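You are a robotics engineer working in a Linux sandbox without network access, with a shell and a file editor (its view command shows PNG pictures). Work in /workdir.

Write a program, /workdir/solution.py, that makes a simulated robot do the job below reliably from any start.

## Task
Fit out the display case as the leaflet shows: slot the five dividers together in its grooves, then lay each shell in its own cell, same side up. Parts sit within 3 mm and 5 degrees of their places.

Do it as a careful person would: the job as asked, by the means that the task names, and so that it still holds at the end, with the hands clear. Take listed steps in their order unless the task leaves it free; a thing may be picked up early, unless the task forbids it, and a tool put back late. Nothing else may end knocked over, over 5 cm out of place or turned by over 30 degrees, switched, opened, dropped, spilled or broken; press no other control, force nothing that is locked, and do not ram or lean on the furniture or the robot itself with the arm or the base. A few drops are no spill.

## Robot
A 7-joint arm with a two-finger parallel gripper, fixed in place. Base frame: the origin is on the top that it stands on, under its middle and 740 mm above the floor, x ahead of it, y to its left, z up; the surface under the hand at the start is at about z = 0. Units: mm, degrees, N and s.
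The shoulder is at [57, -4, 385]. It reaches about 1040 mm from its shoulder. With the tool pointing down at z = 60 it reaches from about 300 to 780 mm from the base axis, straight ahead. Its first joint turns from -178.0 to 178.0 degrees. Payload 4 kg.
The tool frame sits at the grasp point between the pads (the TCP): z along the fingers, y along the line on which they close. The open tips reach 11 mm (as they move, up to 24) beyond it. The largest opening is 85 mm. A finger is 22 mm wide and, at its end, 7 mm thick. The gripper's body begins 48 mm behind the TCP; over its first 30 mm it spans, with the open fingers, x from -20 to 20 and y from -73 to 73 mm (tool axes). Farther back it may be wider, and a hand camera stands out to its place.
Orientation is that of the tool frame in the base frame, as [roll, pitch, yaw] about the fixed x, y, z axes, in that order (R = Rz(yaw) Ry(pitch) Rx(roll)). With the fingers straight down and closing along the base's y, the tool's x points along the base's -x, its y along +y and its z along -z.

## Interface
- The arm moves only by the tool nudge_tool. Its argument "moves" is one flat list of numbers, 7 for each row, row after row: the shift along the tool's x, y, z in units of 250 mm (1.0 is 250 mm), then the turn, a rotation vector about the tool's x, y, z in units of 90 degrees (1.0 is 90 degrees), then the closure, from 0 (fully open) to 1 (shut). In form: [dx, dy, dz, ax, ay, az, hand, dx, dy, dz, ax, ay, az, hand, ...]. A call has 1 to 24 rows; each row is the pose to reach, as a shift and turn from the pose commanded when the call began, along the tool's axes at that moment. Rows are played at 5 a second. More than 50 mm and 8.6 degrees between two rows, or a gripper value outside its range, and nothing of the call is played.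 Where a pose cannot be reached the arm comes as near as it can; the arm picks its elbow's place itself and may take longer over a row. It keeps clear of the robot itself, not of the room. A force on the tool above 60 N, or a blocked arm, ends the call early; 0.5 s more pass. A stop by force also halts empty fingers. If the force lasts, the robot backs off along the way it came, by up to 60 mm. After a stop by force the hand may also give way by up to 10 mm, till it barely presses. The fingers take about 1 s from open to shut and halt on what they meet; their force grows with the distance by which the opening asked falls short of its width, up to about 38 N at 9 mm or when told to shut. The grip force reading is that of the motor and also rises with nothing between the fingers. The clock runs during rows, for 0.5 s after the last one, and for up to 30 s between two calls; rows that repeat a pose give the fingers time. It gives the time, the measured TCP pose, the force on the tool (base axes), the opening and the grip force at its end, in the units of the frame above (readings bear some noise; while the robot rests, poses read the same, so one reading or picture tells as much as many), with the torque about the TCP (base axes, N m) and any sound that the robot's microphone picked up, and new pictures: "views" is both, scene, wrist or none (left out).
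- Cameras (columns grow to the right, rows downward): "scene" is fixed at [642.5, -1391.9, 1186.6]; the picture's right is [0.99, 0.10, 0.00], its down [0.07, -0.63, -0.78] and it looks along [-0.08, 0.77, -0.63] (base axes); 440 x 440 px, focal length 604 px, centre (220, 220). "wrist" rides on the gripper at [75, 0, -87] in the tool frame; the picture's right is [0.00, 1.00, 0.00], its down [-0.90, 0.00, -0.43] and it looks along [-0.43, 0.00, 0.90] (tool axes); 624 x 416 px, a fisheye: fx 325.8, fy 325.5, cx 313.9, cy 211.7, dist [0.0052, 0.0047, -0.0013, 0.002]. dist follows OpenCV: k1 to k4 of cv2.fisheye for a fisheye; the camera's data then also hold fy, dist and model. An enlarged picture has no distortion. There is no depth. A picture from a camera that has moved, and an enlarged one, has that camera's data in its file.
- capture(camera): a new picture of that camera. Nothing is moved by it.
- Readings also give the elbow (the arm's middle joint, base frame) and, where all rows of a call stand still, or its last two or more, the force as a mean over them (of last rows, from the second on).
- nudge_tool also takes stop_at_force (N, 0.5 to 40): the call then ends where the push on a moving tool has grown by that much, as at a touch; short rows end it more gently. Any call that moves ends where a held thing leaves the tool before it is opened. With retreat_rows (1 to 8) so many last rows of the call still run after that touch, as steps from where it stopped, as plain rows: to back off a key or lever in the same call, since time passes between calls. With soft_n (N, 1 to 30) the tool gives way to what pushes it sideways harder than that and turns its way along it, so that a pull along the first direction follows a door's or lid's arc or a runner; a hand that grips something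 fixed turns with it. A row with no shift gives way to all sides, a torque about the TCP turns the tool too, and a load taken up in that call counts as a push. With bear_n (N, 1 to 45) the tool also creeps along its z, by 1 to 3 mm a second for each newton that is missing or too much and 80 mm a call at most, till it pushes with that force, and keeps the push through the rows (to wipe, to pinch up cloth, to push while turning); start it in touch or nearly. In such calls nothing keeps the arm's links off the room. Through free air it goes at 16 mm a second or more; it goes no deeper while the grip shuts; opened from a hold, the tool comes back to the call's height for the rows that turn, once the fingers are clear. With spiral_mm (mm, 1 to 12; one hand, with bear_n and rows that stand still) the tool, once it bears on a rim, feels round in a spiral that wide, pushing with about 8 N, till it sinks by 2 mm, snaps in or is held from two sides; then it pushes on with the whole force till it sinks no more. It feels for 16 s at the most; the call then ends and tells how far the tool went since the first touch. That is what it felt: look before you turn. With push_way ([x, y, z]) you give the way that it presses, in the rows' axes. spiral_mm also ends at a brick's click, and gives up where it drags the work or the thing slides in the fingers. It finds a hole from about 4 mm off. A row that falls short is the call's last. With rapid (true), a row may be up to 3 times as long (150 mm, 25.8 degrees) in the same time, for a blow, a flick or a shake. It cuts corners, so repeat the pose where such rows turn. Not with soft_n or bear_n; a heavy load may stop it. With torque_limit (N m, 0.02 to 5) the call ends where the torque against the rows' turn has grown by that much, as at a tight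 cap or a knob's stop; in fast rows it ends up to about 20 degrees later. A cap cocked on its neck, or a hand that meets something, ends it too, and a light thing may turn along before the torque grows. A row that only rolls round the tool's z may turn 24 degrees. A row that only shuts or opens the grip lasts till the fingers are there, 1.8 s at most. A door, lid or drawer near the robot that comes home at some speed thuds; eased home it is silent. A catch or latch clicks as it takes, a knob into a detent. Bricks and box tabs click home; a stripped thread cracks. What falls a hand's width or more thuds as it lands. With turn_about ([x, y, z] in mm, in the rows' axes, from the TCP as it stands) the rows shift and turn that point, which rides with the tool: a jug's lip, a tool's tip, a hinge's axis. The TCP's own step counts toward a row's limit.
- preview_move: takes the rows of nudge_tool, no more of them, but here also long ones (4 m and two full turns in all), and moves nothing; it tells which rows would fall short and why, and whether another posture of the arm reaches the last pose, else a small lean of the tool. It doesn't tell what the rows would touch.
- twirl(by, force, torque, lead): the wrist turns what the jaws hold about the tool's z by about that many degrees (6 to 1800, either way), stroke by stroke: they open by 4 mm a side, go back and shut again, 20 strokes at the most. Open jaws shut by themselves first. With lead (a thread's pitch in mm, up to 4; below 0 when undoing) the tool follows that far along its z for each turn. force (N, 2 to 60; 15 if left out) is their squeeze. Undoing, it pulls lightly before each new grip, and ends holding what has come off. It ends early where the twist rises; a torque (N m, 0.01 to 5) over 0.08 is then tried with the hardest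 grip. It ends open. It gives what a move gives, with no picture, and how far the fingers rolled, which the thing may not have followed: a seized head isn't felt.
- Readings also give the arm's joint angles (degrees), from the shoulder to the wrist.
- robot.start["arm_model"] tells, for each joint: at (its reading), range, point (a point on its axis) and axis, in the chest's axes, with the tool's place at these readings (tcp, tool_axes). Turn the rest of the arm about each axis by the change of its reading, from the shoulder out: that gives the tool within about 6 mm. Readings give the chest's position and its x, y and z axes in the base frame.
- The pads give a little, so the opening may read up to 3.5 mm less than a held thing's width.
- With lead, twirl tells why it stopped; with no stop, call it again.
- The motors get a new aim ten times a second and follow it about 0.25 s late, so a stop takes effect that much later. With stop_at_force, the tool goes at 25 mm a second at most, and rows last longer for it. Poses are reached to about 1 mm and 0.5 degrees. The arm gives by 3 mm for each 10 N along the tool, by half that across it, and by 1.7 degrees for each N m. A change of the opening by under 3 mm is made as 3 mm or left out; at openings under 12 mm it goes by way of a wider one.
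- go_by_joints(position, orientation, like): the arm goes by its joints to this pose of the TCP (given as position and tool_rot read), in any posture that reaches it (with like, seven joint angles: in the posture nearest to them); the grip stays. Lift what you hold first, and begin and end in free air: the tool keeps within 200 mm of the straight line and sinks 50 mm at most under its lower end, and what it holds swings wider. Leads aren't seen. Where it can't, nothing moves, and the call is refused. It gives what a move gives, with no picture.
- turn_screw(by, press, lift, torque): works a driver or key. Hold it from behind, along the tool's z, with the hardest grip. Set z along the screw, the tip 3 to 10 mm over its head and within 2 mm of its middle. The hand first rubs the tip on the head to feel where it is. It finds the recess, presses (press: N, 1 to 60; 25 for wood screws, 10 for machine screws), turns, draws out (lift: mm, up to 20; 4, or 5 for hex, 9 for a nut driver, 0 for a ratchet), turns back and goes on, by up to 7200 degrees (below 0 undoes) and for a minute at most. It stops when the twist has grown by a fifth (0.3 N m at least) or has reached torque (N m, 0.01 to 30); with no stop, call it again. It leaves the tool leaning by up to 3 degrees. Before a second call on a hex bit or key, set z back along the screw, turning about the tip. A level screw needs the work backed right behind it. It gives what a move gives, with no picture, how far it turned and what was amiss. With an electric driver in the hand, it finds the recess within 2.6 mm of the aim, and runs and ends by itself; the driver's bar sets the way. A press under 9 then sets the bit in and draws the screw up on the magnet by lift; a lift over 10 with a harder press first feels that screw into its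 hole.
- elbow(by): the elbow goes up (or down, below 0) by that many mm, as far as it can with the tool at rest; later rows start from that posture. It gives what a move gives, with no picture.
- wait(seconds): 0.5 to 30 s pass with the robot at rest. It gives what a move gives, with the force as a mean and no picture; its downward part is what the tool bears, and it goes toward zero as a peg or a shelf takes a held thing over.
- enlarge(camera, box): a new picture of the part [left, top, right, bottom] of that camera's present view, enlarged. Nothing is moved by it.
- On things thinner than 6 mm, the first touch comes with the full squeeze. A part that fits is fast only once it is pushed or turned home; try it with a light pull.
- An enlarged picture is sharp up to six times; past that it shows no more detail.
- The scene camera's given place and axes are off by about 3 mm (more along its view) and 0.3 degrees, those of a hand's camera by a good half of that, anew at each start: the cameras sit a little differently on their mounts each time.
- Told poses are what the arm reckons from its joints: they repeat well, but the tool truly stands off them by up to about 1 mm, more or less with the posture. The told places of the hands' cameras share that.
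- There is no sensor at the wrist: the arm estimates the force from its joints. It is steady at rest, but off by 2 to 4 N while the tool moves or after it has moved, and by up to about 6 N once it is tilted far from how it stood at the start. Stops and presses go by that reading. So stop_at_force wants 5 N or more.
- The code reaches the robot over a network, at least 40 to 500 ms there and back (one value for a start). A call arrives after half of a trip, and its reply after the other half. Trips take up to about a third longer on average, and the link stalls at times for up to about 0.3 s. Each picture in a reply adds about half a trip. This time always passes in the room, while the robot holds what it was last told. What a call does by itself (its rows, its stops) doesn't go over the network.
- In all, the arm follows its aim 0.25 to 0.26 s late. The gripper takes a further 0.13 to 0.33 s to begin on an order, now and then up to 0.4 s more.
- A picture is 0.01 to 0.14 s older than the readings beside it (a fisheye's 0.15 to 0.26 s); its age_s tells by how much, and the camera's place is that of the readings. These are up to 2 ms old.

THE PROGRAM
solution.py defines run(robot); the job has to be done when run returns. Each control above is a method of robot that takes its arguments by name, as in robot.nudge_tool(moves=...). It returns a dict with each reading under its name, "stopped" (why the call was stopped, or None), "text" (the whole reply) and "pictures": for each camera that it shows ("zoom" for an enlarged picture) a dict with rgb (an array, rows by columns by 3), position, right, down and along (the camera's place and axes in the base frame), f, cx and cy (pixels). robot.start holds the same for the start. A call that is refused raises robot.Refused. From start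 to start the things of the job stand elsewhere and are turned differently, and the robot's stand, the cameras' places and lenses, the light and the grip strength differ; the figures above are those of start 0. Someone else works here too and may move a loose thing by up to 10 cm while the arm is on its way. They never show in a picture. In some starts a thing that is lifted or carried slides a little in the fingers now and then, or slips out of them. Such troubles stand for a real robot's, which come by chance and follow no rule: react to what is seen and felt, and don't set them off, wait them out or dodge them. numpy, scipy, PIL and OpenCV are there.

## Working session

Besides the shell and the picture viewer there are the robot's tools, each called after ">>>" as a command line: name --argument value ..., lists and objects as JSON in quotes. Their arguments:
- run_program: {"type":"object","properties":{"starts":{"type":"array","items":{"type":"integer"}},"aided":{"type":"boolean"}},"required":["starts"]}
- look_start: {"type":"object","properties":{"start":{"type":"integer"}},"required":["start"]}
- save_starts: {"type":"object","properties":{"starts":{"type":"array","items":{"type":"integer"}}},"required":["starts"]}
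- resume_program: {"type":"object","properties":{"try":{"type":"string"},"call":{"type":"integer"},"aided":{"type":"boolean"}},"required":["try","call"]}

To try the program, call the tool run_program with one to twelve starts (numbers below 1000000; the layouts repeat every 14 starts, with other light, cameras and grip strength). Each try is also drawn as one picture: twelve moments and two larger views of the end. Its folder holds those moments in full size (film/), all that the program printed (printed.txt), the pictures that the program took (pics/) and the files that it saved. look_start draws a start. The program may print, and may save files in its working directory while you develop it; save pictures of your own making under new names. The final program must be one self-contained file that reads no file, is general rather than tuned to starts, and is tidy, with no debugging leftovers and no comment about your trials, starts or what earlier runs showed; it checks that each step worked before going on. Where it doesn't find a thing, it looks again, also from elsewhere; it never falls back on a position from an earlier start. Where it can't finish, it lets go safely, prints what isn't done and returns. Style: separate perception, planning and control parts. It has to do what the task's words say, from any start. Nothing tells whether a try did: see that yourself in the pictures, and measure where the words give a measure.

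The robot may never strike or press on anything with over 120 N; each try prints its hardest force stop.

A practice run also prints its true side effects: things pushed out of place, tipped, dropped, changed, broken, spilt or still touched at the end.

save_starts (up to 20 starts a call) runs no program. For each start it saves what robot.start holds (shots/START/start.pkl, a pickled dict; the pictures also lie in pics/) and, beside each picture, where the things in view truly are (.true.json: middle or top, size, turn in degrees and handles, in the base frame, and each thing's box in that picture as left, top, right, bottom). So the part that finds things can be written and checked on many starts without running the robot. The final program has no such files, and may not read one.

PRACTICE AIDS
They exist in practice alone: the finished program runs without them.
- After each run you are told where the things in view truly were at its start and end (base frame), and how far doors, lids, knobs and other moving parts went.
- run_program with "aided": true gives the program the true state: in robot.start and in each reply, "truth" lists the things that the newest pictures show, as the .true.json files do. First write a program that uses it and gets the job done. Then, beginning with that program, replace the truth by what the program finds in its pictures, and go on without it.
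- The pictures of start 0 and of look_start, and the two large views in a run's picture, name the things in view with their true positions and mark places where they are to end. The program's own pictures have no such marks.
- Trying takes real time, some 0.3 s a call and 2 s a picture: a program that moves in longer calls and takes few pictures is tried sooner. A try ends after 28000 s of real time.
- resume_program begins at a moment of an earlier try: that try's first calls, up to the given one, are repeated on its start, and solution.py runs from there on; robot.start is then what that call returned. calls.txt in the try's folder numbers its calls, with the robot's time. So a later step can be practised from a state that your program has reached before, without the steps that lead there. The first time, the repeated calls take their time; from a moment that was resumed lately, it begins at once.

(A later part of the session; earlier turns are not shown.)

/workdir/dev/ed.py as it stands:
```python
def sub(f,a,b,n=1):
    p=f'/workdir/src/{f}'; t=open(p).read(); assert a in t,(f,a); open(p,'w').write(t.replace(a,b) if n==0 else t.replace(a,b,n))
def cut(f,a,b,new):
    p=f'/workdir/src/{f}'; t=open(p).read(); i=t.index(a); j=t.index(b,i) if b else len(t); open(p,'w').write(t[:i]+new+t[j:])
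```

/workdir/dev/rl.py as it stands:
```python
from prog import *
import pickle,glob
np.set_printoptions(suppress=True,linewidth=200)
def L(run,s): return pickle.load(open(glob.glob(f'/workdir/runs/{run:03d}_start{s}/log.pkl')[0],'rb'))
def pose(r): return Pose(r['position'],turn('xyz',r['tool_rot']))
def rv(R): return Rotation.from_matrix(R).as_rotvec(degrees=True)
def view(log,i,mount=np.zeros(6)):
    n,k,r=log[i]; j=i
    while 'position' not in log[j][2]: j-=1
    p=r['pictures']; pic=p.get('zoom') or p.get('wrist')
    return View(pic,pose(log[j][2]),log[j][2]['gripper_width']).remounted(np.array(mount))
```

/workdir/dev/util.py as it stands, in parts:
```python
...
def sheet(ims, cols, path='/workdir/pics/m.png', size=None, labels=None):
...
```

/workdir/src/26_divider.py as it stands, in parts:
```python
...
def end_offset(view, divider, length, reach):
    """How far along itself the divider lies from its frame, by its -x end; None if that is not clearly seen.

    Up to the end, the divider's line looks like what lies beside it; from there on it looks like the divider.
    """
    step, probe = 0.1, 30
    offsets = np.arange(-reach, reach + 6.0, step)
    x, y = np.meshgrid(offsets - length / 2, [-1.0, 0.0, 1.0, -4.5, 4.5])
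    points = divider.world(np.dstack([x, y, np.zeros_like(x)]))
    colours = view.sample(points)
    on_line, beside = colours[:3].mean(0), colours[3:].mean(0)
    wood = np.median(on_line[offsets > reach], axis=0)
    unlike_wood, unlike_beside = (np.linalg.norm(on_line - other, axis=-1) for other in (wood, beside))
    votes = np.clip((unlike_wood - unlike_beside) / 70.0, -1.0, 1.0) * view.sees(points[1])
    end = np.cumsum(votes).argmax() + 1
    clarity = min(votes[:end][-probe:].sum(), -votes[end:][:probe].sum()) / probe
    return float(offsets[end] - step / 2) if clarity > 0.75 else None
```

```bash
cd /workdir/dev; python3 - <<'EOF'
from ed import *
cut('26_divider.py','    on_line, beside = colours[:3].mean(0), colours[3:].mean(0)','    wood =','''    on_line = colours[:3].mean(0)
    beside = on_line.clip(colours[3:].min(0), colours[3:].max(0))
''')
sub('26_divider.py','clarity > 0.75','clarity > 0.65')
EOF
python3 build.py; cat sdrop.py; ./srep.sh 35 2>/dev/null | head -5; for s in 521 522 523 524; do echo == $s; grep -nE "INJ|drop|DROP|: (it|the) |not done|done" ../runs/035_start$s/out.txt | cut -c1-150 | head -12; done
```

```text
import zlib
SEED = 1
_rng = None; _armed = [None]; _done = set()
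_pick0 = ShellLayer._pick
def _pick1(self, shell, frame, grip):
    _pick0(self, shell, frame, grip)
    if shell not in _done:
        _done.add(shell)
        if _rng.random() < 0.2: _armed[0] = [1, _rng.random(), shell.name]
ShellLayer._pick = _pick1
_follow0 = Arm.follow
def _follow1(self, poses, **o):
    if _armed[0] is not None:
        if _armed[0][0] > 0:
            _armed[0][0] -= 1
            return _follow0(self, poses, **o)
        r = int(_armed[0][1] * (len(poses) - 1)); name = _armed[0][2]; _armed[0] = None
        if r > 18: _follow0(self, poses[:r - 10]); poses = poses[r - 10:]; r = 10
        part = (poses + [poses[-1]] * 4)[:r + 3]; rows = np.array(self._rows(part)).reshape(-1, 7); rows[r:, 6] = max(0.0, self.closure - 0.25)
        self.robot.nudge_tool(moves=rows.ravel().tolist(), views="none"); self.aim = part[-1]
        _follow0(self, [self.aim] * 3); print('DROP', name, 'row', r, 'of', len(poses), self.pose.at)
        return False
    return _follow0(self, poses, **o)
Arm.follow = _follow1
_run1 = _run
def _run(robot):
    global _rng
    _rng = np.random.default_rng(SEED + zlib.crc32(robot.start['pictures']['scene']['rgb'].tobytes()))
    _run1(robot)
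== 035_start521
[5 13s] parked [-17.6 16.9 -9.4 103.6 3.4 59.8 50. ]
[21 38s] DIVIDER back long divider (-35.0, 15.0) [0. 0. 0.]
[38 56s] ROCK
[42 66s] back long divider: it didn't go into its grooves
== 521
15:[40 63s]   STOP stopped in row 3: the force on the tool changed by as much as was asked; the commanded pose now lies on the ro [478.   -5.5  42.8] 
16:[41 64s]   STOP stopped in row 2: the force on the tool changed by as much as was asked; the commanded pose now lies on the ro [478.   -5.5  42.7] 
18:[42 66s] back long divider: it didn't go into its grooves
20:[49 73s]   STOP stopped in row 6: the force on the tool changed by as much as was asked; the commanded pose now lies on the ro [ 324.1 -156.9   34.
33:[83 108s]   STOP stopped in row 5: the force on the tool changed by as much as was asked; the commanded pose now lies on the ro [478.   -5.5  41.1]
40:[106 134s]   STOP stopped in row 6: the force on the tool changed by as much as was asked; the commanded pose now lies on the ro [ 353.3 -186.2   3
53:[139 168s]   STOP stopped in row 5: the force on the tool changed by as much as was asked; the commanded pose now lies on the ro [433.9 -48.3  40.5
59:[155 185s]   STOP stopped in row 4: the held thing left the tool; the commanded pose is now the measured one [299.6 241.5  68.7] [299.5 241.5  68.8
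60:[155 185s] left short divider: the arm stopped on its way
69:[192 240s]   STOP stopped in row 6: the force on the tool changed by as much as was asked; the commanded pose now lies on the ro [ 344.2 -176.    3
115:[315 408s]   STOP stopped in row 6: the force on the tool changed by as much as was asked; the commanded pose now lies on the ro [ 402.4 -236.2   
121:[337 439s]   STOP stopped in row 5: the force on the tool changed by as much as was asked; the commanded pose now lies on the ro [521.1 -72.4  65.
== 522
14:[40 63s]   STOP stopped in row 5: the force on the tool changed by as much as was asked; the commanded pose now lies on the ro [479.5 -29.8  40.9] 
21:[63 92s]   STOP stopped in row 6: the force on the tool changed by as much as was asked; the commanded pose now lies on the ro [ 347.9 -205.    33.
34:[92 124s]   STOP stopped in row 5: the force on the tool changed by as much as was asked; the commanded pose now lies on the ro [436.3 -72.   40.9]
50:[130 175s]   STOP stopped in row 5: the force on the tool changed by as much as was asked; the commanded pose now lies on the ro [435.1 -25.7  40.4
59:[154 221s]   STOP stopped in row 5: the force on the tool changed by as much as was asked; the commanded pose now lies on the ro [483.1 -49.4  63.2
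72:[191 276s]   STOP stopped in row 6: the force on the tool changed by as much as was asked; the commanded pose now lies on the ro [ 387.2 -248.3   3
89:[240 346s]   STOP stopped in row 11: the force on the tool changed by as much as was asked; the commanded pose now lies on the r [458.3  -6.1  53.8
91:[243 352s]   STOP stopped in row 11: the force on the tool changed by as much as was asked; the commanded pose now lies on the r [413.3 -46.7  53.8
159:[422 616s] black periwinkle: the fingers missed it
247:[607 852s] done
== 523
13:[39 66s]   STOP stopped in row 5: the force on the tool changed by as much as was asked; the commanded pose now lies on the ro [469.6 -19.3  40.8] 
20:[62 100s]   STOP stopped in row 6: the force on the tool changed by as much as was asked; the commanded pose now lies on the ro [ 337.8 -194.    32
30:[89 137s]   STOP stopped in row 5: the force on the tool changed by as much as was asked; the commanded pose now lies on the ro [425.  -60.7  40.7]
38:[111 176s]   STOP stopped in row 5: the force on the tool changed by as much as was asked; the commanded pose now lies on the ro [430.    5.2  62.5
44:[122 192s]   STOP stopped in row 5: the force on the tool changed by as much as was asked; the commanded pose now lies on the ro [426.  -14.8  39.4
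53:[146 244s]   STOP stopped in row 5: the force on the tool changed by as much as was asked; the commanded pose now lies on the ro [473.6 -38.1  63.2
59:[160 264s]   STOP stopped in row 5: the force on the tool changed by as much as was asked; the commanded pose now lies on the ro [469.1 -57.9  41.3
67:[185 311s]   STOP stopped in row 6: the force on the tool changed by as much as was asked; the commanded pose now lies on the ro [ 384.  -245.4   3
85:[240 410s]   STOP stopped in row 11: the force on the tool changed by as much as was asked; the commanded pose now lies on the r [488.8 -40.9  53.9
102:[286 493s]   STOP stopped in row 4: the force on the tool changed by as much as was asked; the commanded pose now lies on the ro [ 655.3 -368.6   
103:[287 494s]   STOP stopped in row 3: the force on the tool changed by as much as was asked; the commanded pose now lies on the ro [ 654.9 -368.7   
104:[287 494s] white cockle: the fingers met something on their way down
== 524
16:[45 58s]   STOP stopped in row 5: the force on the tool changed by as much as was asked; the commanded pose now lies on the ro [342.  310.6  40.4] 
23:[74 85s]   STOP stopped in row 6: the force on the tool changed by as much as was asked; the commanded pose now lies on the ro [480.  111.8  40.3] 
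33:[100 112s]   STOP stopped in row 5: the force on the tool changed by as much as was asked; the commanded pose now lies on the ro [351.9 250.4  40.6
41:[122 144s]   STOP stopped in row 5: the force on the tool changed by as much as was asked; the commanded pose now lies on the ro [299.5 291.6  62.6
53:[146 170s]   STOP stopped in row 4: the force on the tool changed by as much as was asked; the commanded pose now lies on the ro [314.1 277.   48.1
62:[171 217s]   STOP stopped in row 5: the force on the tool changed by as much as was asked; the commanded pose now lies on the ro [359.7 302.7  63.1
71:[192 240s]   STOP stopped in row 5: the force on the tool changed by as much as was asked; the commanded pose now lies on the ro [374.6 284.8  39.6
80:[221 280s]   STOP stopped in row 6: the force on the tool changed by as much as was asked; the commanded pose now lies on the ro [489.8 113.6  39.8
86:[243 312s]   STOP stopped in row 5: the force on the tool changed by as much as was asked; the commanded pose now lies on the ro [419.8 307.6  62.5
112:[314 420s]   STOP stopped in row 4: the force on the tool changed by as much as was asked; the commanded pose now lies on the ro [276.  332.7  34.
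152:[418 563s] DROP violet snail row 1 of 7 [428.5 253.   80.6]
153:[418 563s] violet snail: the arm stopped on its way
```

```bash
cd /workdir/dev; for s in 521 523 524; do grep -E "DROP" ../runs/035_start$s/out.txt | cut -c1-100; tail -1 ../runs/035_start$s/out.txt | cut -c1-100; done; python3 - <<'EOF'
from rl import *
from util import sheet
import re
ims=[];lab=[]
for s in (521,523,524):
    txt=open(f'/workdir/runs/035_start{s}/out.txt').read(); log=L(35,s)
    for name in re.findall(r'DROP (\w+ \w+)',txt):
        fits=re.findall(r'\[(\d+) \d+s\] +fit '+name+r' \[.*?\] (\S+) (\S+) (\S+)',txt)
        good=[fits[0]]+[f for f in fits[1:] if float(f[2])>0.2][:4]
        good+= [good[-1]]*(5-len(good))
        for f in good:
            ims.append(log[int(f[0])][2]['pictures']['zoom']['rgb']); lab.append(f'{s} {f[0]} {name.split()[1]} {f[2]} {f[3]}')
sheet(ims,5,size=270,labels=lab)
EOF
```

```text
[572 780s] DROP black periwinkle row 1 of 6 [ 578.3 -130.1   79.9]
[737 1177s] DROP green urchin row 3 of 9 [428.4 -77.5  79.9]
[1083 1574s] done
[516 901s] DROP tiger cowrie row 0 of 10 [ 624.6 -214.2   81.6]
[679 1162s] done
[418 563s] DROP violet snail row 1 of 7 [428.5 253.   80.6]
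[889 1798s] not done: violet snail
```

View /workdir/pics/m.png

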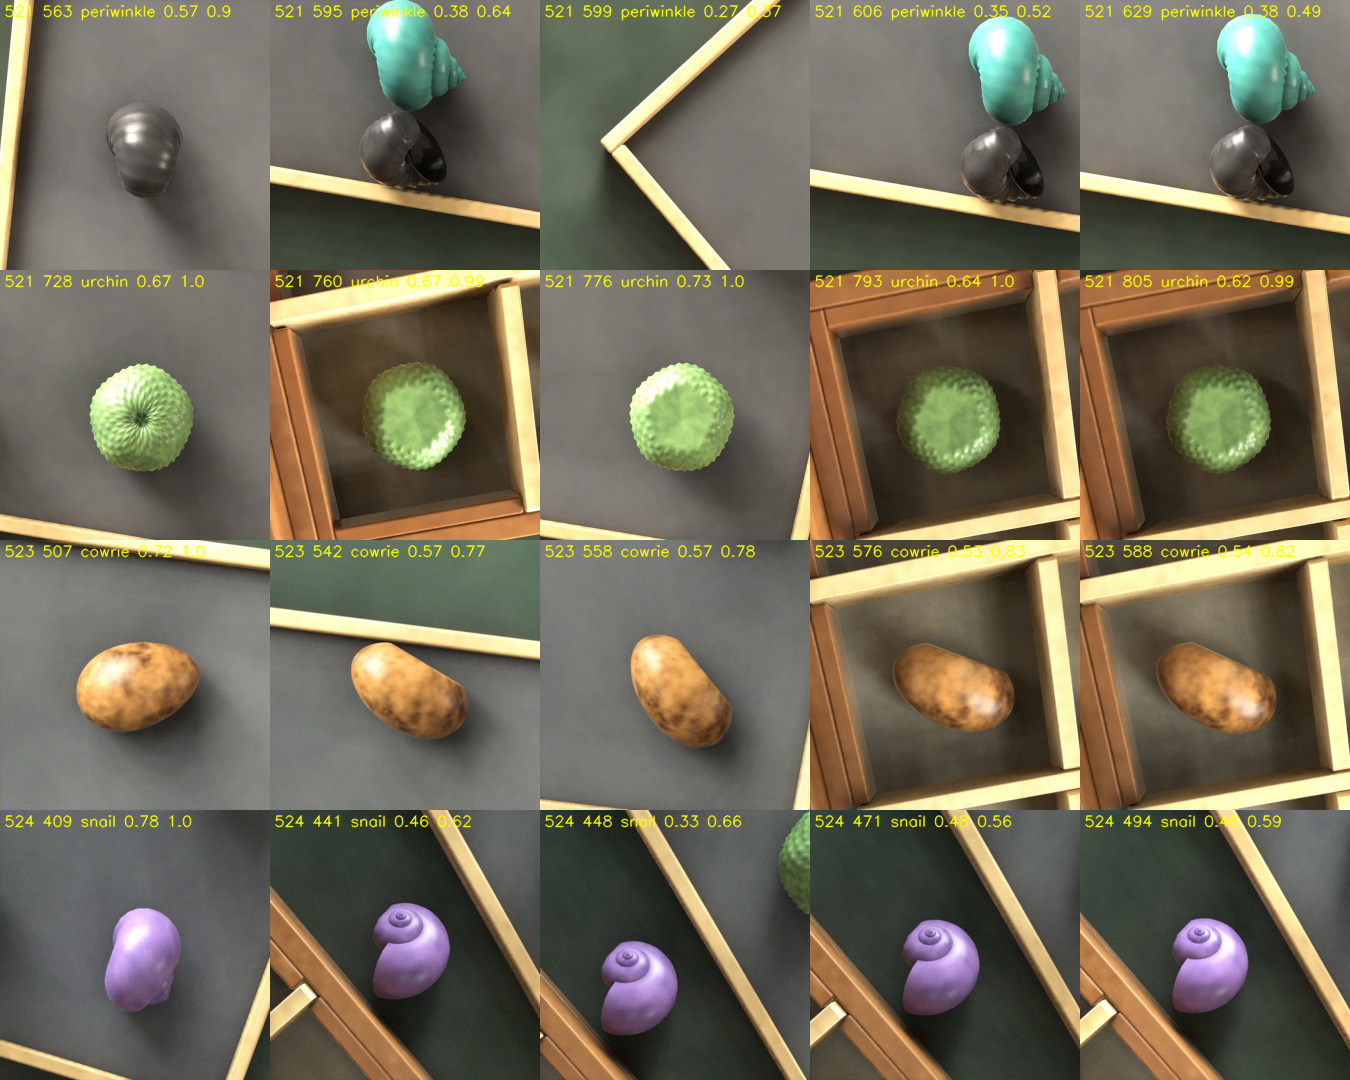

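```bash
cd /workdir/dev; cat drop.py; cat build.py; python3 build.py harness drop
```

```text
import zlib
SEED = 1
_rng = None; _armed = [None]; _done = set()
_insert0 = DividerFitter._insert
def _insert1(self):
    if self.divider not in _done:
        _done.add(self.divider); _armed[0] = _rng.random()
    return _insert0(self)
DividerFitter._insert = _insert1
_follow0 = Arm.follow
def _follow1(self, poses, **o):
    if _armed[0] is not None:
        r = int(_armed[0] * (len(poses) - 1)); _armed[0] = None
        if r > 18: _follow0(self, poses[:r - 10]); poses = poses[r - 10:]; r = 10
        part = (poses + [poses[-1]] * 4)[:r + 4]; rows = np.array(self._rows(part)).reshape(-1, 7); rows[r:, 6] = 0.8
        self.robot.nudge_tool(moves=rows.ravel().tolist(), views="none"); self.aim = part[-1]
        _follow0(self, [self.aim] * 3); print('DROP row', r, 'of', len(poses), self.pose.at)
        return False
    return _follow0(self, poses, **o)
Arm.follow = _follow1
_find0 = Bench.find_stray
def _find1(self, divider, near):
    f = _find0(self, divider, near)
    for n, k, r in self.arm.robot.log[::-1]:
        if n == 'capture' and 'truth' in r:
            t = min((t for t in r['truth'] if 'divider' in t['name']), key=lambda t: np.linalg.norm(t['centre'] - (f * MIDDLE).at))
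            print('TRUE', t['centre'], t['yaw'], t['tilt'], t['foot_top_z']); break
    return f
Bench.find_stray = _find1
def _run(robot):
    global _rng
    _rng = np.random.default_rng(SEED + zlib.crc32(robot.start['pictures']['scene']['rgb'].tobytes()))
    bench = Bench(Arm(robot)); bench.survey()
    for d in DIVIDERS:
        if not DividerFitter(bench, d).fit(): return print('not done', d.name)
    print('done', press_crossings(bench)); bench.arm.rise_to(300)
import glob,sys
src=''.join(open(f).read() for f in sorted(glob.glob('/workdir/src/[0-9]*.py')))
open('/workdir/dev/prog.py','w').write(src)
if len(sys.argv)>1:
    if sys.argv[1]=='clean': src=''.join(l for l in src.splitlines(True) if not l.rstrip().endswith('#D'))
    extra=''.join(open(f'/workdir/dev/{a}.py').read() for a in sys.argv[1:] if a!='clean')
    open('/workdir/solution.py','w').write(src.rstrip('\n')+'\n'+extra)
```

>>> run_program --starts '[572,573,574,575,576,577,578,579,580,581,582,583]'

```text
start 572: the program ran to its end; ended at 553 s after 459 calls; force stops 0; side effects: long slat1 is still touched; short slat2 is still touched; picture: runs/039_start572/film.png
truly, at the start (base frame, mm): display case middle [472.0, -81.0, 20.0], turned -44.0 degrees; long divider middle [228.0, 103.0, 19.0], turned -48.0 degrees; long divider middle [288.0, 157.0, 19.0], turned -48.0 degrees; short divider middle [198.0, 77.0, 19.0], turned -48.0 degrees; short divider middle [258.0, 130.0, 19.0], turned -48.0 degrees; short divider middle [317.0, 184.0, 19.0], turned -48.0 degrees; scallop shell middle [697.0, -236.0, 16.0], turned 29.0 degrees; cockle shell middle [655.0, -369.0, 19.0], turned 44.0 degrees; mussel shell middle [696.0, -147.0, 16.0], turned 53.0 degrees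; clam shell middle [654.0, -280.0, 16.0], turned 68.0 degrees; whelk shell middle [786.0, -238.0, 18.0], turned 27.0 degrees; snail shell middle [564.0, -279.0, 19.0], turned 20.0 degrees; turret shell middle [699.0, -325.0, 16.0], turned 55.0 degrees; periwinkle shell middle [741.0, -193.0, 18.0], turned 40.0 degrees; urchin shell middle [608.0, -235.0, 18.0], turned 31.0 degrees; tiger cowrie shell middle [743.0, -282.0, 18.0], turned 66.0 degrees
truly, at the end (base frame, mm): display case middle [472.0, -81.0, 20.0], turned -44.0 degrees; long divider middle [461.0, -91.0, 19.0], turned 136.0 degrees; long divider middle [438.0, -206.0, 38.0], turned 42.0 degrees; short divider middle [198.0, 76.0, 19.0], turned -48.0 degrees; short divider middle [257.0, 130.0, 19.0], turned -48.0 degrees; short divider middle [359.0, -206.0, 60.0], turned -44.0 degrees; scallop shell middle [697.0, -236.0, 16.0], turned 29.0 degrees; cockle shell middle [655.0, -369.0, 19.0], turned 44.0 degrees; mussel shell middle [696.0, -147.0, 16.0], turned 53.0 degrees; clam shell middle [654.0, -280.0, 16.0], turned 68.0 degrees; whelk shell middle [786.0, -238.0, 18.0], turned 27.0 degrees; snail shell middle [564.0, -279.0, 19.0], turned 20.0 degrees; turret shell middle [699.0, -325.0, 16.0], turned 55.0 degrees; periwinkle shell middle [741.0, -193.0, 18.0], turned 40.0 degrees; urchin shell middle [608.0, -235.0, 18.0], turned 31.0 degrees; tiger cowrie shell middle [743.0, -282.0, 18.0], turned 66.0 degrees
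[459 553s] left short divider: it met something on its way down
[459 553s] not done left short divider

start 573: the program ran to its end; ended at 1409 s after 884 calls; force stops 0; side effects: none; picture: runs/039_start573/film.png
truly, at the start (base frame, mm): display case middle [370.0, 280.0, 20.0], turned -2.0 degrees; long divider middle [75.0, 257.0, 19.0], turned -1.0 degrees; long divider middle [76.0, 336.0, 19.0], turned -1.0 degrees; short divider middle [74.0, 217.0, 19.0], turned -1.0 degrees; short divider middle [75.0, 296.0, 19.0], turned -1.0 degrees; short divider middle [77.0, 376.0, 19.0], turned -1.0 degrees; scallop shell middle [660.0, 326.0, 16.0], turned 74.0 degrees; cockle shell middle [724.0, 202.0, 19.0], turned 89.0 degrees; mussel shell middle [596.0, 388.0, 16.0], turned 98.0 degrees; clam shell middle [660.0, 264.0, 16.0], turned 113.0 degrees; whelk shell middle [724.0, 388.0, 18.0], turned 72.0 degrees; snail shell middle [596.0, 202.0, 19.0], turned 65.0 degrees; turret shell middle [724.0, 264.0, 16.0], turned 100.0 degrees; periwinkle shell middle [660.0, 388.0, 18.0], turned 85.0 degrees; urchin shell middle [596.0, 264.0, 18.0], turned 76.0 degrees; tiger cowrie shell middle [724.0, 326.0, 18.0], turned 111.0 degrees
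truly, at the end (base frame, mm): display case middle [371.0, 280.0, 20.0], turned -2.0 degrees; long divider middle [369.0, 266.0, 19.0], turned 178.0 degrees; long divider middle [372.0, 327.0, 19.0], turned -2.0 degrees; short divider middle [432.0, 294.0, 19.0], turned -92.0 degrees; short divider middle [371.0, 296.0, 19.0], turned -92.0 degrees; short divider middle [310.0, 299.0, 31.0], turned 88.0 degrees; scallop shell middle [660.0, 326.0, 16.0], turned 74.0 degrees; cockle shell middle [724.0, 202.0, 19.0], turned 89.0 degrees; mussel shell middle [596.0, 388.0, 16.0], turned 98.0 degrees; clam shell middle [660.0, 264.0, 16.0], turned 113.0 degrees; whelk shell middle [724.0, 388.0, 18.0], turned 72.0 degrees; snail shell middle [596.0, 202.0, 19.0], turned 65.0 degrees; turret shell middle [724.0, 264.0, 16.0], turned 100.0 degrees; periwinkle shell middle [660.0, 388.0, 18.0], turned 85.0 degrees; urchin shell middle [596.0, 264.0, 18.0], turned 76.0 degrees; tiger cowrie shell middle [724.0, 326.0, 18.0], turned 111.0 degrees
[881 1402s]    eased [-0.  -0.2 -2.8] [-0.3 -1.4  6.1]
[883 1406s] done False

start 574: the program ran to its end; ended at 445 s after 425 calls; force stops 0; side effects: none; picture: runs/039_start574/film.png
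truly, at the start (base frame, mm): display case middle [472.0, -66.0, 20.0], turned -46.0 degrees; long divider middle [195.0, 161.0, 19.0], turned -42.0 degrees; long divider middle [249.0, 221.0, 19.0], turned -42.0 degrees; short divider middle [168.0, 131.0, 19.0], turned -42.0 degrees; short divider middle [222.0, 191.0, 19.0], turned -42.0 degrees; short divider middle [275.0, 250.0, 19.0], turned -42.0 degrees; scallop shell middle [697.0, -236.0, 16.0], turned 29.0 degrees; cockle shell middle [655.0, -369.0, 19.0], turned 44.0 degrees; mussel shell middle [696.0, -147.0, 16.0], turned 53.0 degrees; clam shell middle [654.0, -280.0, 16.0], turned 68.0 degrees; whelk shell middle [786.0, -238.0, 18.0], turned 27.0 degrees; snail shell middle [564.0, -279.0, 19.0], turned 20.0 degrees; turret shell middle [699.0, -325.0, 16.0], turned 55.0 degrees; periwinkle shell middle [741.0, -193.0, 18.0], turned 40.0 degrees; urchin shell middle [608.0, -235.0, 18.0], turned 31.0 degrees; tiger cowrie shell middle [743.0, -282.0, 18.0], turned 66.0 degrees
truly, at the end (base frame, mm): display case middle [472.0, -66.0, 20.0], turned -46.0 degrees; long divider middle [381.0, -150.0, 3.0], turned -47.0 degrees; long divider middle [505.0, -33.0, 19.0], turned -46.0 degrees; short divider middle [168.0, 131.0, 19.0], turned -42.0 degrees; short divider middle [222.0, 191.0, 19.0], turned -42.0 degrees; short divider middle [275.0, 250.0, 19.0], turned -42.0 degrees; scallop shell middle [697.0, -236.0, 16.0], turned 29.0 degrees; cockle shell middle [655.0, -369.0, 19.0], turned 44.0 degrees; mussel shell middle [696.0, -147.0, 16.0], turned 53.0 degrees; clam shell middle [654.0, -280.0, 16.0], turned 68.0 degrees; whelk shell middle [786.0, -238.0, 18.0], turned 27.0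 degrees; snail shell middle [564.0, -279.0, 19.0], turned 20.0 degrees; turret shell middle [699.0, -325.0, 16.0], turned 55.0 degrees; periwinkle shell middle [741.0, -193.0, 18.0], turned 40.0 degrees; urchin shell middle [608.0, -235.0, 18.0], turned 31.0 degrees; tiger cowrie shell middle [743.0, -282.0, 18.0], turned 66.0 degrees
[425 445s] front long divider: the fingers can't get at it
[425 445s] not done front long divider

start 575: the program ran to its end; ended at 818 s after 629 calls; force stops 0; side effects: none; picture: runs/039_start575/film.png
truly, at the start (base frame, mm): display case middle [465.0, -75.0, 20.0], turned -41.0 degrees; long divider middle [213.0, 135.0, 19.0], turned -23.0 degrees; long divider middle [244.0, 208.0, 19.0], turned -23.0 degrees; short divider middle [198.0, 98.0, 19.0], turned -23.0 degrees; short divider middle [229.0, 171.0, 19.0], turned -23.0 degrees; short divider middle [260.0, 245.0, 19.0], turned -23.0 degrees; scallop shell middle [697.0, -236.0, 16.0], turned 29.0 degrees; cockle shell middle [655.0, -369.0, 19.0], turned 44.0 degrees; mussel shell middle [696.0, -147.0, 16.0], turned 53.0 degrees; clam shell middle [654.0, -280.0, 16.0], turned 68.0 degrees; whelk shell middle [786.0, -238.0, 18.0], turned 27.0 degrees; snail shell middle [564.0, -279.0, 19.0], turned 20.0 degrees; turret shell middle [699.0, -325.0, 16.0], turned 55.0 degrees; periwinkle shell middle [741.0, -193.0, 18.0], turned 40.0 degrees; urchin shell middle [608.0, -235.0, 18.0], turned 31.0 degrees; tiger cowrie shell middle [743.0, -282.0, 18.0], turned 66.0 degrees
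truly, at the end (base frame, mm): display case middle [465.0, -75.0, 20.0], turned -41.0 degrees; long divider middle [455.0, -87.0, 19.0], turned -41.0 degrees; long divider middle [495.0, -40.0, 19.0], turned 139.0 degrees; short divider middle [197.0, 97.0, 19.0], turned -23.0 degrees; short divider middle [417.0, -126.0, 31.0], turned 139.0 degrees; short divider middle [429.0, -24.0, 19.0], turned -131.0 degrees; scallop shell middle [697.0, -236.0, 16.0], turned 29.0 degrees; cockle shell middle [655.0, -369.0, 19.0], turned 44.0 degrees; mussel shell middle [696.0, -147.0, 16.0], turned 53.0 degrees; clam shell middle [654.0, -280.0, 16.0], turned 68.0 degrees; whelk shell middle [786.0, -238.0, 18.0], turned 27.0 degrees; snail shell middle [564.0, -279.0, 19.0], turned 20.0 degrees; turret shell middle [699.0, -325.0, 16.0], turned 55.0 degrees; periwinkle shell middle [741.0, -193.0, 18.0], turned 40.0 degrees; urchin shell middle [608.0, -235.0, 18.0], turned 31.0 degrees; tiger cowrie shell middle [743.0, -282.0, 18.0], turned 66.0 degrees
[629 818s] middle short divider: the fingers can't get at it
[629 818s] not done middle short divider

start 576: the program ran to its end; ended at 1229 s after 860 calls; force stops 0; side effects: short slat0 is still touched; picture: runs/039_start576/film.png
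truly, at the start (base frame, mm): display case middle [373.0, 286.0, 20.0], turned -2.0 degrees; long divider middle [73.0, 258.0, 19.0], turned 1.0 degrees; long divider middle [72.0, 338.0, 19.0], turned 1.0 degrees; short divider middle [74.0, 218.0, 19.0], turned 1.0 degrees; short divider middle [72.0, 298.0, 19.0], turned 1.0 degrees; short divider middle [71.0, 378.0, 19.0], turned 1.0 degrees; scallop shell middle [660.0, 325.0, 16.0], turned 74.0 degrees; cockle shell middle [724.0, 202.0, 19.0], turned 89.0 degrees; mussel shell middle [596.0, 388.0, 16.0], turned 98.0 degrees; clam shell middle [660.0, 264.0, 16.0], turned 113.0 degrees; whelk shell middle [724.0, 387.0, 18.0], turned 72.0 degrees; snail shell middle [596.0, 202.0, 19.0], turned 65.0 degrees; turret shell middle [724.0, 264.0, 16.0], turned 100.0 degrees; periwinkle shell middle [660.0, 388.0, 18.0], turned 85.0 degrees; urchin shell middle [596.0, 264.0, 18.0], turned 76.0 degrees; tiger cowrie shell middle [724.0, 326.0, 18.0], turned 111.0 degrees
truly, at the end (base frame, mm): display case middle [373.0, 286.0, 20.0], turned -2.0 degrees; long divider middle [376.0, 267.0, 28.0], turned -1.0 degrees; long divider middle [376.0, 332.0, 19.0], turned 178.0 degrees; short divider middle [434.0, 298.0, 51.0], turned 88.0 degrees; short divider middle [375.0, 297.0, 32.0], turned 90.0 degrees; short divider middle [315.0, 299.0, 32.0], turned -90.0 degrees; scallop shell middle [660.0, 325.0, 16.0], turned 74.0 degrees; cockle shell middle [724.0, 202.0, 19.0], turned 89.0 degrees; mussel shell middle [596.0, 388.0, 16.0], turned 98.0 degrees; clam shell middle [660.0, 264.0, 16.0], turned 113.0 degrees; whelk shell middle [724.0, 387.0, 18.0], turned 72.0 degrees; snail shell middle [596.0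, 202.0, 19.0], turned 65.0 degrees; turret shell middle [724.0, 264.0, 16.0], turned 100.0 degrees; periwinkle shell middle [660.0, 388.0, 18.0], turned 85.0 degrees; urchin shell middle [596.0, 264.0, 18.0], turned 76.0 degrees; tiger cowrie shell middle [724.0, 326.0, 18.0], turned 111.0 degrees
[860 1228s] right short divider: it has shifted in the fingers
[860 1228s] not done right short divider

start 577: the program ran to its end; ended at 883 s after 675 calls; force stops 0; side effects: none; picture: runs/039_start577/film.png
truly, at the start (base frame, mm): display case middle [465.0, -59.0, 20.0], turned -45.0 degrees; long divider middle [211.0, 160.0, 19.0], turned -47.0 degrees; long divider middle [270.0, 215.0, 19.0], turned -47.0 degrees; short divider middle [182.0, 133.0, 19.0], turned -47.0 degrees; short divider middle [241.0, 187.0, 19.0], turned -47.0 degrees; short divider middle [299.0, 242.0, 19.0], turned -47.0 degrees; scallop shell middle [697.0, -236.0, 16.0], turned 29.0 degrees; cockle shell middle [655.0, -369.0, 19.0], turned 44.0 degrees; mussel shell middle [696.0, -147.0, 16.0], turned 53.0 degrees; clam shell middle [654.0, -280.0, 16.0], turned 68.0 degrees; whelk shell middle [786.0, -238.0, 18.0], turned 27.0 degrees; snail shell middle [564.0, -279.0, 19.0], turned 20.0 degrees; turret shell middle [699.0, -325.0, 16.0], turned 55.0 degrees; periwinkle shell middle [741.0, -193.0, 18.0], turned 40.0 degrees; urchin shell middle [608.0, -235.0, 18.0], turned 31.0 degrees; tiger cowrie shell middle [743.0, -282.0, 18.0], turned 66.0 degrees
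truly, at the end (base frame, mm): display case middle [465.0, -59.0, 20.0], turned -45.0 degrees; long divider middle [455.0, -69.0, 19.0], turned -45.0 degrees; long divider middle [499.0, -27.0, 19.0], turned -45.0 degrees; short divider middle [519.0, -91.0, 19.0], turned 45.0 degrees; short divider middle [476.0, -48.0, 19.0], turned -135.0 degrees; short divider middle [434.0, -5.0, 19.0], turned 45.0 degrees; scallop shell middle [697.0, -236.0, 16.0], turned 29.0 degrees; cockle shell middle [655.0, -369.0, 19.0], turned 44.0 degrees; mussel shell middle [696.0, -147.0, 16.0], turned 53.0 degrees; clam shell middle [654.0, -280.0, 16.0], turned 68.0 degrees; whelk shell middle [786.0, -238.0, 18.0], turned 27.0 degrees; snail shell middle [564.0, -279.0, 19.0], turned 20.0 degrees; turret shell middle [699.0, -325.0, 16.0], turned 55.0 degrees; periwinkle shell middle [741.0, -193.0, 18.0], turned 40.0 degrees; urchin shell middle [608.0, -235.0, 18.0], turned 31.0 degrees; tiger cowrie shell middle [743.0, -282.0, 18.0], turned 66.0 degrees
[673 879s]    pressed [-0.2 -0.2 -1.1] [-1.8  1.1  9.4]
[674 880s] done True

start 578: the program ran to its end; ended at 590 s after 526 calls; force stops 0; side effects: none; picture: runs/039_start578/film.png
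truly, at the start (base frame, mm): display case middle [465.0, -82.0, 20.0], turned -48.0 degrees; long divider middle [219.0, 114.0, 19.0], turned -45.0 degrees; long divider middle [275.0, 170.0, 19.0], turned -45.0 degrees; short divider middle [190.0, 86.0, 19.0], turned -45.0 degrees; short divider middle [247.0, 142.0, 19.0], turned -45.0 degrees; short divider middle [303.0, 199.0, 19.0], turned -45.0 degrees; scallop shell middle [697.0, -236.0, 16.0], turned 29.0 degrees; cockle shell middle [655.0, -369.0, 19.0], turned 44.0 degrees; mussel shell middle [696.0, -147.0, 16.0], turned 53.0 degrees; clam shell middle [654.0, -280.0, 16.0], turned 68.0 degrees; whelk shell middle [786.0, -238.0, 18.0], turned 27.0 degrees; snail shell middle [564.0, -279.0, 19.0], turned 20.0 degrees; turret shell middle [699.0, -325.0, 16.0], turned 55.0 degrees; periwinkle shell middle [741.0, -193.0, 18.0], turned 40.0 degrees; urchin shell middle [608.0, -235.0, 18.0], turned 31.0 degrees; tiger cowrie shell middle [743.0, -282.0, 18.0], turned 66.0 degrees
truly, at the end (base frame, mm): display case middle [464.0, -84.0, 20.0], turned -49.0 degrees; long divider middle [452.0, -93.0, 19.0], turned -49.0 degrees; long divider middle [498.0, -53.0, 19.0], turned -49.0 degrees; short divider middle [190.0, 86.0, 19.0], turned -45.0 degrees; short divider middle [247.0, 142.0, 19.0], turned -45.0 degrees; short divider middle [363.0, -162.0, 3.0], turned 139.0 degrees; scallop shell middle [697.0, -236.0, 16.0], turned 29.0 degrees; cockle shell middle [655.0, -369.0, 19.0], turned 44.0 degrees; mussel shell middle [696.0, -147.0, 16.0], turned 53.0 degrees; clam shell middle [654.0, -280.0, 16.0], turned 68.0 degrees; whelk shell middle [786.0, -238.0, 18.0], turned 27.0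 degrees; snail shell middle [564.0, -279.0, 19.0], turned 20.0 degrees; turret shell middle [699.0, -325.0, 16.0], turned 55.0 degrees; periwinkle shell middle [741.0, -193.0, 18.0], turned 40.0 degrees; urchin shell middle [608.0, -235.0, 18.0], turned 31.0 degrees; tiger cowrie shell middle [743.0, -282.0, 18.0], turned 66.0 degrees
[526 590s] left short divider: the fingers can't get at it
[526 590s] not done left short divider

start 579: the program ran to its end; ended at 498 s after 392 calls; force stops 0; side effects: short slat2 is still touched; picture: runs/039_start579/film.png
truly, at the start (base frame, mm): display case middle [455.0, -71.0, 20.0], turned -48.0 degrees; long divider middle [218.0, 140.0, 19.0], turned -48.0 degrees; long divider middle [278.0, 193.0, 19.0], turned -48.0 degrees; short divider middle [189.0, 113.0, 19.0], turned -48.0 degrees; short divider middle [248.0, 166.0, 19.0], turned -48.0 degrees; short divider middle [308.0, 220.0, 19.0], turned -48.0 degrees; scallop shell middle [697.0, -236.0, 16.0], turned 29.0 degrees; cockle shell middle [655.0, -369.0, 19.0], turned 44.0 degrees; mussel shell middle [696.0, -147.0, 16.0], turned 53.0 degrees; clam shell middle [654.0, -280.0, 16.0], turned 68.0 degrees; whelk shell middle [786.0, -238.0, 18.0], turned 27.0 degrees; snail shell middle [564.0, -279.0, 19.0], turned 20.0 degrees; turret shell middle [699.0, -325.0, 16.0], turned 55.0 degrees; periwinkle shell middle [741.0, -193.0, 18.0], turned 40.0 degrees; urchin shell middle [608.0, -235.0, 18.0], turned 31.0 degrees; tiger cowrie shell middle [743.0, -282.0, 18.0], turned 66.0 degrees
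truly, at the end (base frame, mm): display case middle [455.0, -71.0, 20.0], turned -48.0 degrees; long divider middle [443.0, -80.0, 19.0], turned -48.0 degrees; long divider middle [328.0, -148.0, 40.0], turned 32.0 degrees; short divider middle [189.0, 113.0, 19.0], turned -48.0 degrees; short divider middle [330.0, -185.0, 37.0], turned -48.0 degrees; scallop shell middle [697.0, -236.0, 16.0], turned 29.0 degrees; cockle shell middle [655.0, -369.0, 19.0], turned 44.0 degrees; mussel shell middle [696.0, -147.0, 16.0], turned 53.0 degrees; clam shell middle [654.0, -280.0, 16.0], turned 68.0 degrees; whelk shell middle [786.0, -238.0, 18.0], turned 27.0 degrees; snail shell middle [564.0, -279.0, 19.0], turned 20.0 degrees; turret shell middle [699.0, -325.0, 16.0], turned 55.0 degrees; periwinkle shell middle [741.0, -193.0, 18.0], turned 40.0 degrees; urchin shell middle [608.0, -235.0, 18.0], turned 31.0 degrees; tiger cowrie shell middle [743.0, -282.0, 18.0], turned 66.0 degrees; conch shell middle [610.0, -324.0, 19.0], turned 57.0 degrees
[392 498s] left short divider: it met something on its way down
[392 498s] not done left short divider

start 580: the program ran to its end; ended at 1068 s after 769 calls; force stops 0; side effects: none; picture: runs/039_start580/film.png
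truly, at the start (base frame, mm): display case middle [376.0, 269.0, 20.0], turned 7.0 degrees; long divider middle [30.0, 261.0, 19.0], turned 2.0 degrees; long divider middle [27.0, 341.0, 19.0], turned 2.0 degrees; short divider middle [32.0, 221.0, 19.0], turned 2.0 degrees; short divider middle [28.0, 301.0, 19.0], turned 2.0 degrees; short divider middle [25.0, 381.0, 19.0], turned 2.0 degrees; scallop shell middle [660.0, 325.0, 16.0], turned 74.0 degrees; cockle shell middle [724.0, 202.0, 19.0], turned 89.0 degrees; mussel shell middle [596.0, 388.0, 16.0], turned 98.0 degrees; clam shell middle [660.0, 264.0, 16.0], turned 113.0 degrees; whelk shell middle [724.0, 387.0, 18.0], turned 72.0 degrees; snail shell middle [596.0, 202.0, 19.0], turned 65.0 degrees; turret shell middle [724.0, 264.0, 16.0], turned 100.0 degrees; periwinkle shell middle [660.0, 388.0, 18.0], turned 85.0 degrees; urchin shell middle [596.0, 264.0, 18.0], turned 76.0 degrees; tiger cowrie shell middle [724.0, 326.0, 18.0], turned 111.0 degrees
truly, at the end (base frame, mm): display case middle [377.0, 269.0, 20.0], turned 7.0 degrees; long divider middle [378.0, 255.0, 19.0], turned 7.0 degrees; long divider middle [371.0, 315.0, 19.0], turned -173.0 degrees; short divider middle [435.0, 292.0, 19.0], turned 97.0 degrees; short divider middle [374.0, 285.0, 30.0], turned 97.0 degrees; short divider middle [314.0, 277.0, 19.0], turned -83.0 degrees; scallop shell middle [660.0, 325.0, 16.0], turned 74.0 degrees; cockle shell middle [724.0, 202.0, 19.0], turned 89.0 degrees; mussel shell middle [596.0, 388.0, 16.0], turned 98.0 degrees; clam shell middle [660.0, 264.0, 16.0], turned 113.0 degrees; whelk shell middle [724.0, 387.0, 18.0], turned 72.0 degrees; snail shell middle [596.0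, 202.0, 19.0], turned 65.0 degrees; turret shell middle [724.0, 264.0, 16.0], turned 100.0 degrees; periwinkle shell middle [660.0, 388.0, 18.0], turned 85.0 degrees; urchin shell middle [596.0, 264.0, 18.0], turned 76.0 degrees; tiger cowrie shell middle [724.0, 326.0, 18.0], turned 111.0 degrees
[766 1064s]    eased [-0.1  0.1 -4.5] [-0.3  0.1  3.7]
[768 1066s] done False

start 581: the program ran to its end; ended at 1111 s after 828 calls; force stops 0; side effects: none; picture: runs/039_start581/film.png
truly, at the start (base frame, mm): display case middle [386.0, 284.0, 20.0], turned 0.0 degrees; long divider middle [80.0, 263.0, 19.0], turned 3.0 degrees; long divider middle [76.0, 343.0, 19.0], turned 3.0 degrees; short divider middle [81.0, 223.0, 19.0], turned 3.0 degrees; short divider middle [78.0, 303.0, 19.0], turned 3.0 degrees; short divider middle [74.0, 383.0, 19.0], turned 3.0 degrees; scallop shell middle [660.0, 326.0, 16.0], turned 74.0 degrees; cockle shell middle [724.0, 202.0, 19.0], turned 89.0 degrees; mussel shell middle [596.0, 388.0, 16.0], turned 98.0 degrees; clam shell middle [660.0, 264.0, 16.0], turned 113.0 degrees; whelk shell middle [724.0, 388.0, 18.0], turned 72.0 degrees; snail shell middle [596.0, 202.0, 19.0], turned 65.0 degrees; turret shell middle [724.0, 264.0, 16.0], turned 100.0 degrees; periwinkle shell middle [660.0, 388.0, 18.0], turned 85.0 degrees; urchin shell middle [596.0, 264.0, 18.0], turned 76.0 degrees; tiger cowrie shell middle [724.0, 326.0, 18.0], turned 111.0 degrees
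truly, at the end (base frame, mm): display case middle [386.0, 284.0, 20.0], turned 0.0 degrees; long divider middle [386.0, 269.0, 19.0], turned 0.0 degrees; long divider middle [387.0, 330.0, 19.0], turned 0.0 degrees; short divider middle [447.0, 299.0, 19.0], turned -90.0 degrees; short divider middle [387.0, 299.0, 19.0], turned 90.0 degrees; short divider middle [326.0, 300.0, 30.0], turned -90.0 degrees; scallop shell middle [660.0, 326.0, 16.0], turned 74.0 degrees; cockle shell middle [724.0, 202.0, 19.0], turned 89.0 degrees; mussel shell middle [596.0, 388.0, 16.0], turned 98.0 degrees; clam shell middle [660.0, 264.0, 16.0], turned 113.0 degrees; whelk shell middle [724.0, 388.0, 18.0], turned 72.0 degrees; snail shell middle [596.0, 202.0, 19.0], turned 65.0 degrees; turret shell middle [724.0, 264.0, 16.0], turned 100.0 degrees; periwinkle shell middle [660.0, 388.0, 18.0], turned 85.0 degrees; urchin shell middle [596.0, 264.0, 18.0], turned 76.0 degrees; tiger cowrie shell middle [724.0, 326.0, 18.0], turned 111.0 degrees
[825 1106s]    eased [-0.1 -0.6 -3.7] [-1.3 -0.1  5.3]
[827 1109s] done False

start 582: the program ran to its end; ended at 1004 s after 713 calls; force stops 0; side effects: none; picture: runs/039_start582/film.png
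truly, at the start (base frame, mm): display case middle [480.0, -86.0, 20.0], turned -45.0 degrees; long divider middle [219.0, 115.0, 19.0], turned -28.0 degrees; long divider middle [257.0, 186.0, 19.0], turned -28.0 degrees; short divider middle [200.0, 80.0, 19.0], turned -28.0 degrees; short divider middle [238.0, 151.0, 19.0], turned -28.0 degrees; short divider middle [276.0, 221.0, 19.0], turned -28.0 degrees; scallop shell middle [697.0, -236.0, 16.0], turned 29.0 degrees; cockle shell middle [655.0, -369.0, 19.0], turned 44.0 degrees; mussel shell middle [696.0, -147.0, 16.0], turned 53.0 degrees; clam shell middle [654.0, -280.0, 16.0], turned 68.0 degrees; whelk shell middle [786.0, -238.0, 18.0], turned 27.0 degrees; snail shell middle [564.0, -279.0, 19.0], turned 20.0 degrees; turret shell middle [699.0, -325.0, 16.0], turned 55.0 degrees; periwinkle shell middle [741.0, -193.0, 18.0], turned 40.0 degrees; urchin shell middle [608.0, -235.0, 18.0], turned 31.0 degrees; tiger cowrie shell middle [743.0, -282.0, 18.0], turned 66.0 degrees
truly, at the end (base frame, mm): display case middle [493.0, -125.0, 20.0], turned -56.0 degrees; long divider middle [481.0, -134.0, 19.0], turned -56.0 degrees; long divider middle [549.0, -126.0, 30.0], turned -61.0 degrees; short divider middle [352.0, -220.0, 11.0], turned 124.0 degrees; short divider middle [523.0, -160.0, 41.0], turned 0.0 degrees; short divider middle [487.0, -75.0, 33.0], turned -167.0 degrees; scallop shell middle [697.0, -285.0, 16.0], turned 30.0 degrees; cockle shell middle [657.0, -419.0, 19.0], turned 45.0 degrees; mussel shell middle [694.0, -196.0, 16.0], turned 54.0 degrees; clam shell middle [654.0, -330.0, 16.0], turned 69.0 degrees; whelk shell middle [786.0, -285.0, 18.0], turned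 28.0 degrees; snail shell middle [565.0, -330.0, 19.0], turned 21.0 degrees; turret shell middle [700.0, -374.0, 16.0], turned 56.0 degrees; periwinkle shell middle [740.0, -240.0, 18.0], turned 41.0 degrees; urchin shell middle [608.0, -285.0, 18.0], turned 32.0 degrees; tiger cowrie shell middle [743.0, -329.0, 18.0], turned 67.0 degrees
[711 1001s]    rested [ 0.3 -0.1  0.1] [-1.4  1.1  2.2]
[713 1004s] not done right short divider

start 583: the program ran to its end; ended at 1012 s after 677 calls; force stops 0; side effects: none; picture: runs/039_start583/film.png
truly, at the start (base frame, mm): display case middle [466.0, -72.0, 20.0], turned -47.0 degrees; long divider middle [199.0, 164.0, 19.0], turned -44.0 degrees; long divider middle [254.0, 222.0, 19.0], turned -44.0 degrees; short divider middle [171.0, 135.0, 19.0], turned -44.0 degrees; short divider middle [226.0, 193.0, 19.0], turned -44.0 degrees; short divider middle [281.0, 251.0, 19.0], turned -44.0 degrees; scallop shell middle [697.0, -236.0, 16.0], turned 29.0 degrees; cockle shell middle [655.0, -369.0, 19.0], turned 44.0 degrees; mussel shell middle [696.0, -147.0, 16.0], turned 53.0 degrees; clam shell middle [654.0, -280.0, 16.0], turned 68.0 degrees; whelk shell middle [786.0, -238.0, 18.0], turned 27.0 degrees; snail shell middle [564.0, -279.0, 19.0], turned 20.0 degrees; turret shell middle [699.0, -325.0, 16.0], turned 55.0 degrees; periwinkle shell middle [741.0, -193.0, 18.0], turned 40.0 degrees; urchin shell middle [608.0, -235.0, 18.0], turned 31.0 degrees; tiger cowrie shell middle [743.0, -282.0, 18.0], turned 66.0 degrees
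truly, at the end (base frame, mm): display case middle [466.0, -71.0, 20.0], turned -47.0 degrees; long divider middle [455.0, -82.0, 19.0], turned -47.0 degrees; long divider middle [500.0, -40.0, 19.0], turned -47.0 degrees; short divider middle [171.0, 135.0, 19.0], turned -44.0 degrees; short divider middle [447.0, -47.0, 33.0], turned 130.0 degrees; short divider middle [436.0, -16.0, 19.0], turned -137.0 degrees; scallop shell middle [697.0, -236.0, 16.0], turned 29.0 degrees; cockle shell middle [655.0, -369.0, 19.0], turned 44.0 degrees; mussel shell middle [696.0, -147.0, 16.0], turned 53.0 degrees; clam shell middle [654.0, -280.0, 16.0], turned 68.0 degrees; whelk shell middle [786.0, -238.0, 18.0], turned 27.0 degrees; snail shell middle [564.0, -279.0, 19.0], turned 20.0 degrees; turret shell middle [699.0, -325.0, 16.0], turned 55.0 degrees; periwinkle shell middle [741.0, -193.0, 18.0], turned 40.0 degrees; urchin shell middle [608.0, -235.0, 18.0], turned 31.0 degrees; tiger cowrie shell middle [743.0, -282.0, 18.0], turned 66.0 degrees
[677 1011s] middle short divider: it is nowhere to be seen
[677 1011s] not done middle short divider
```

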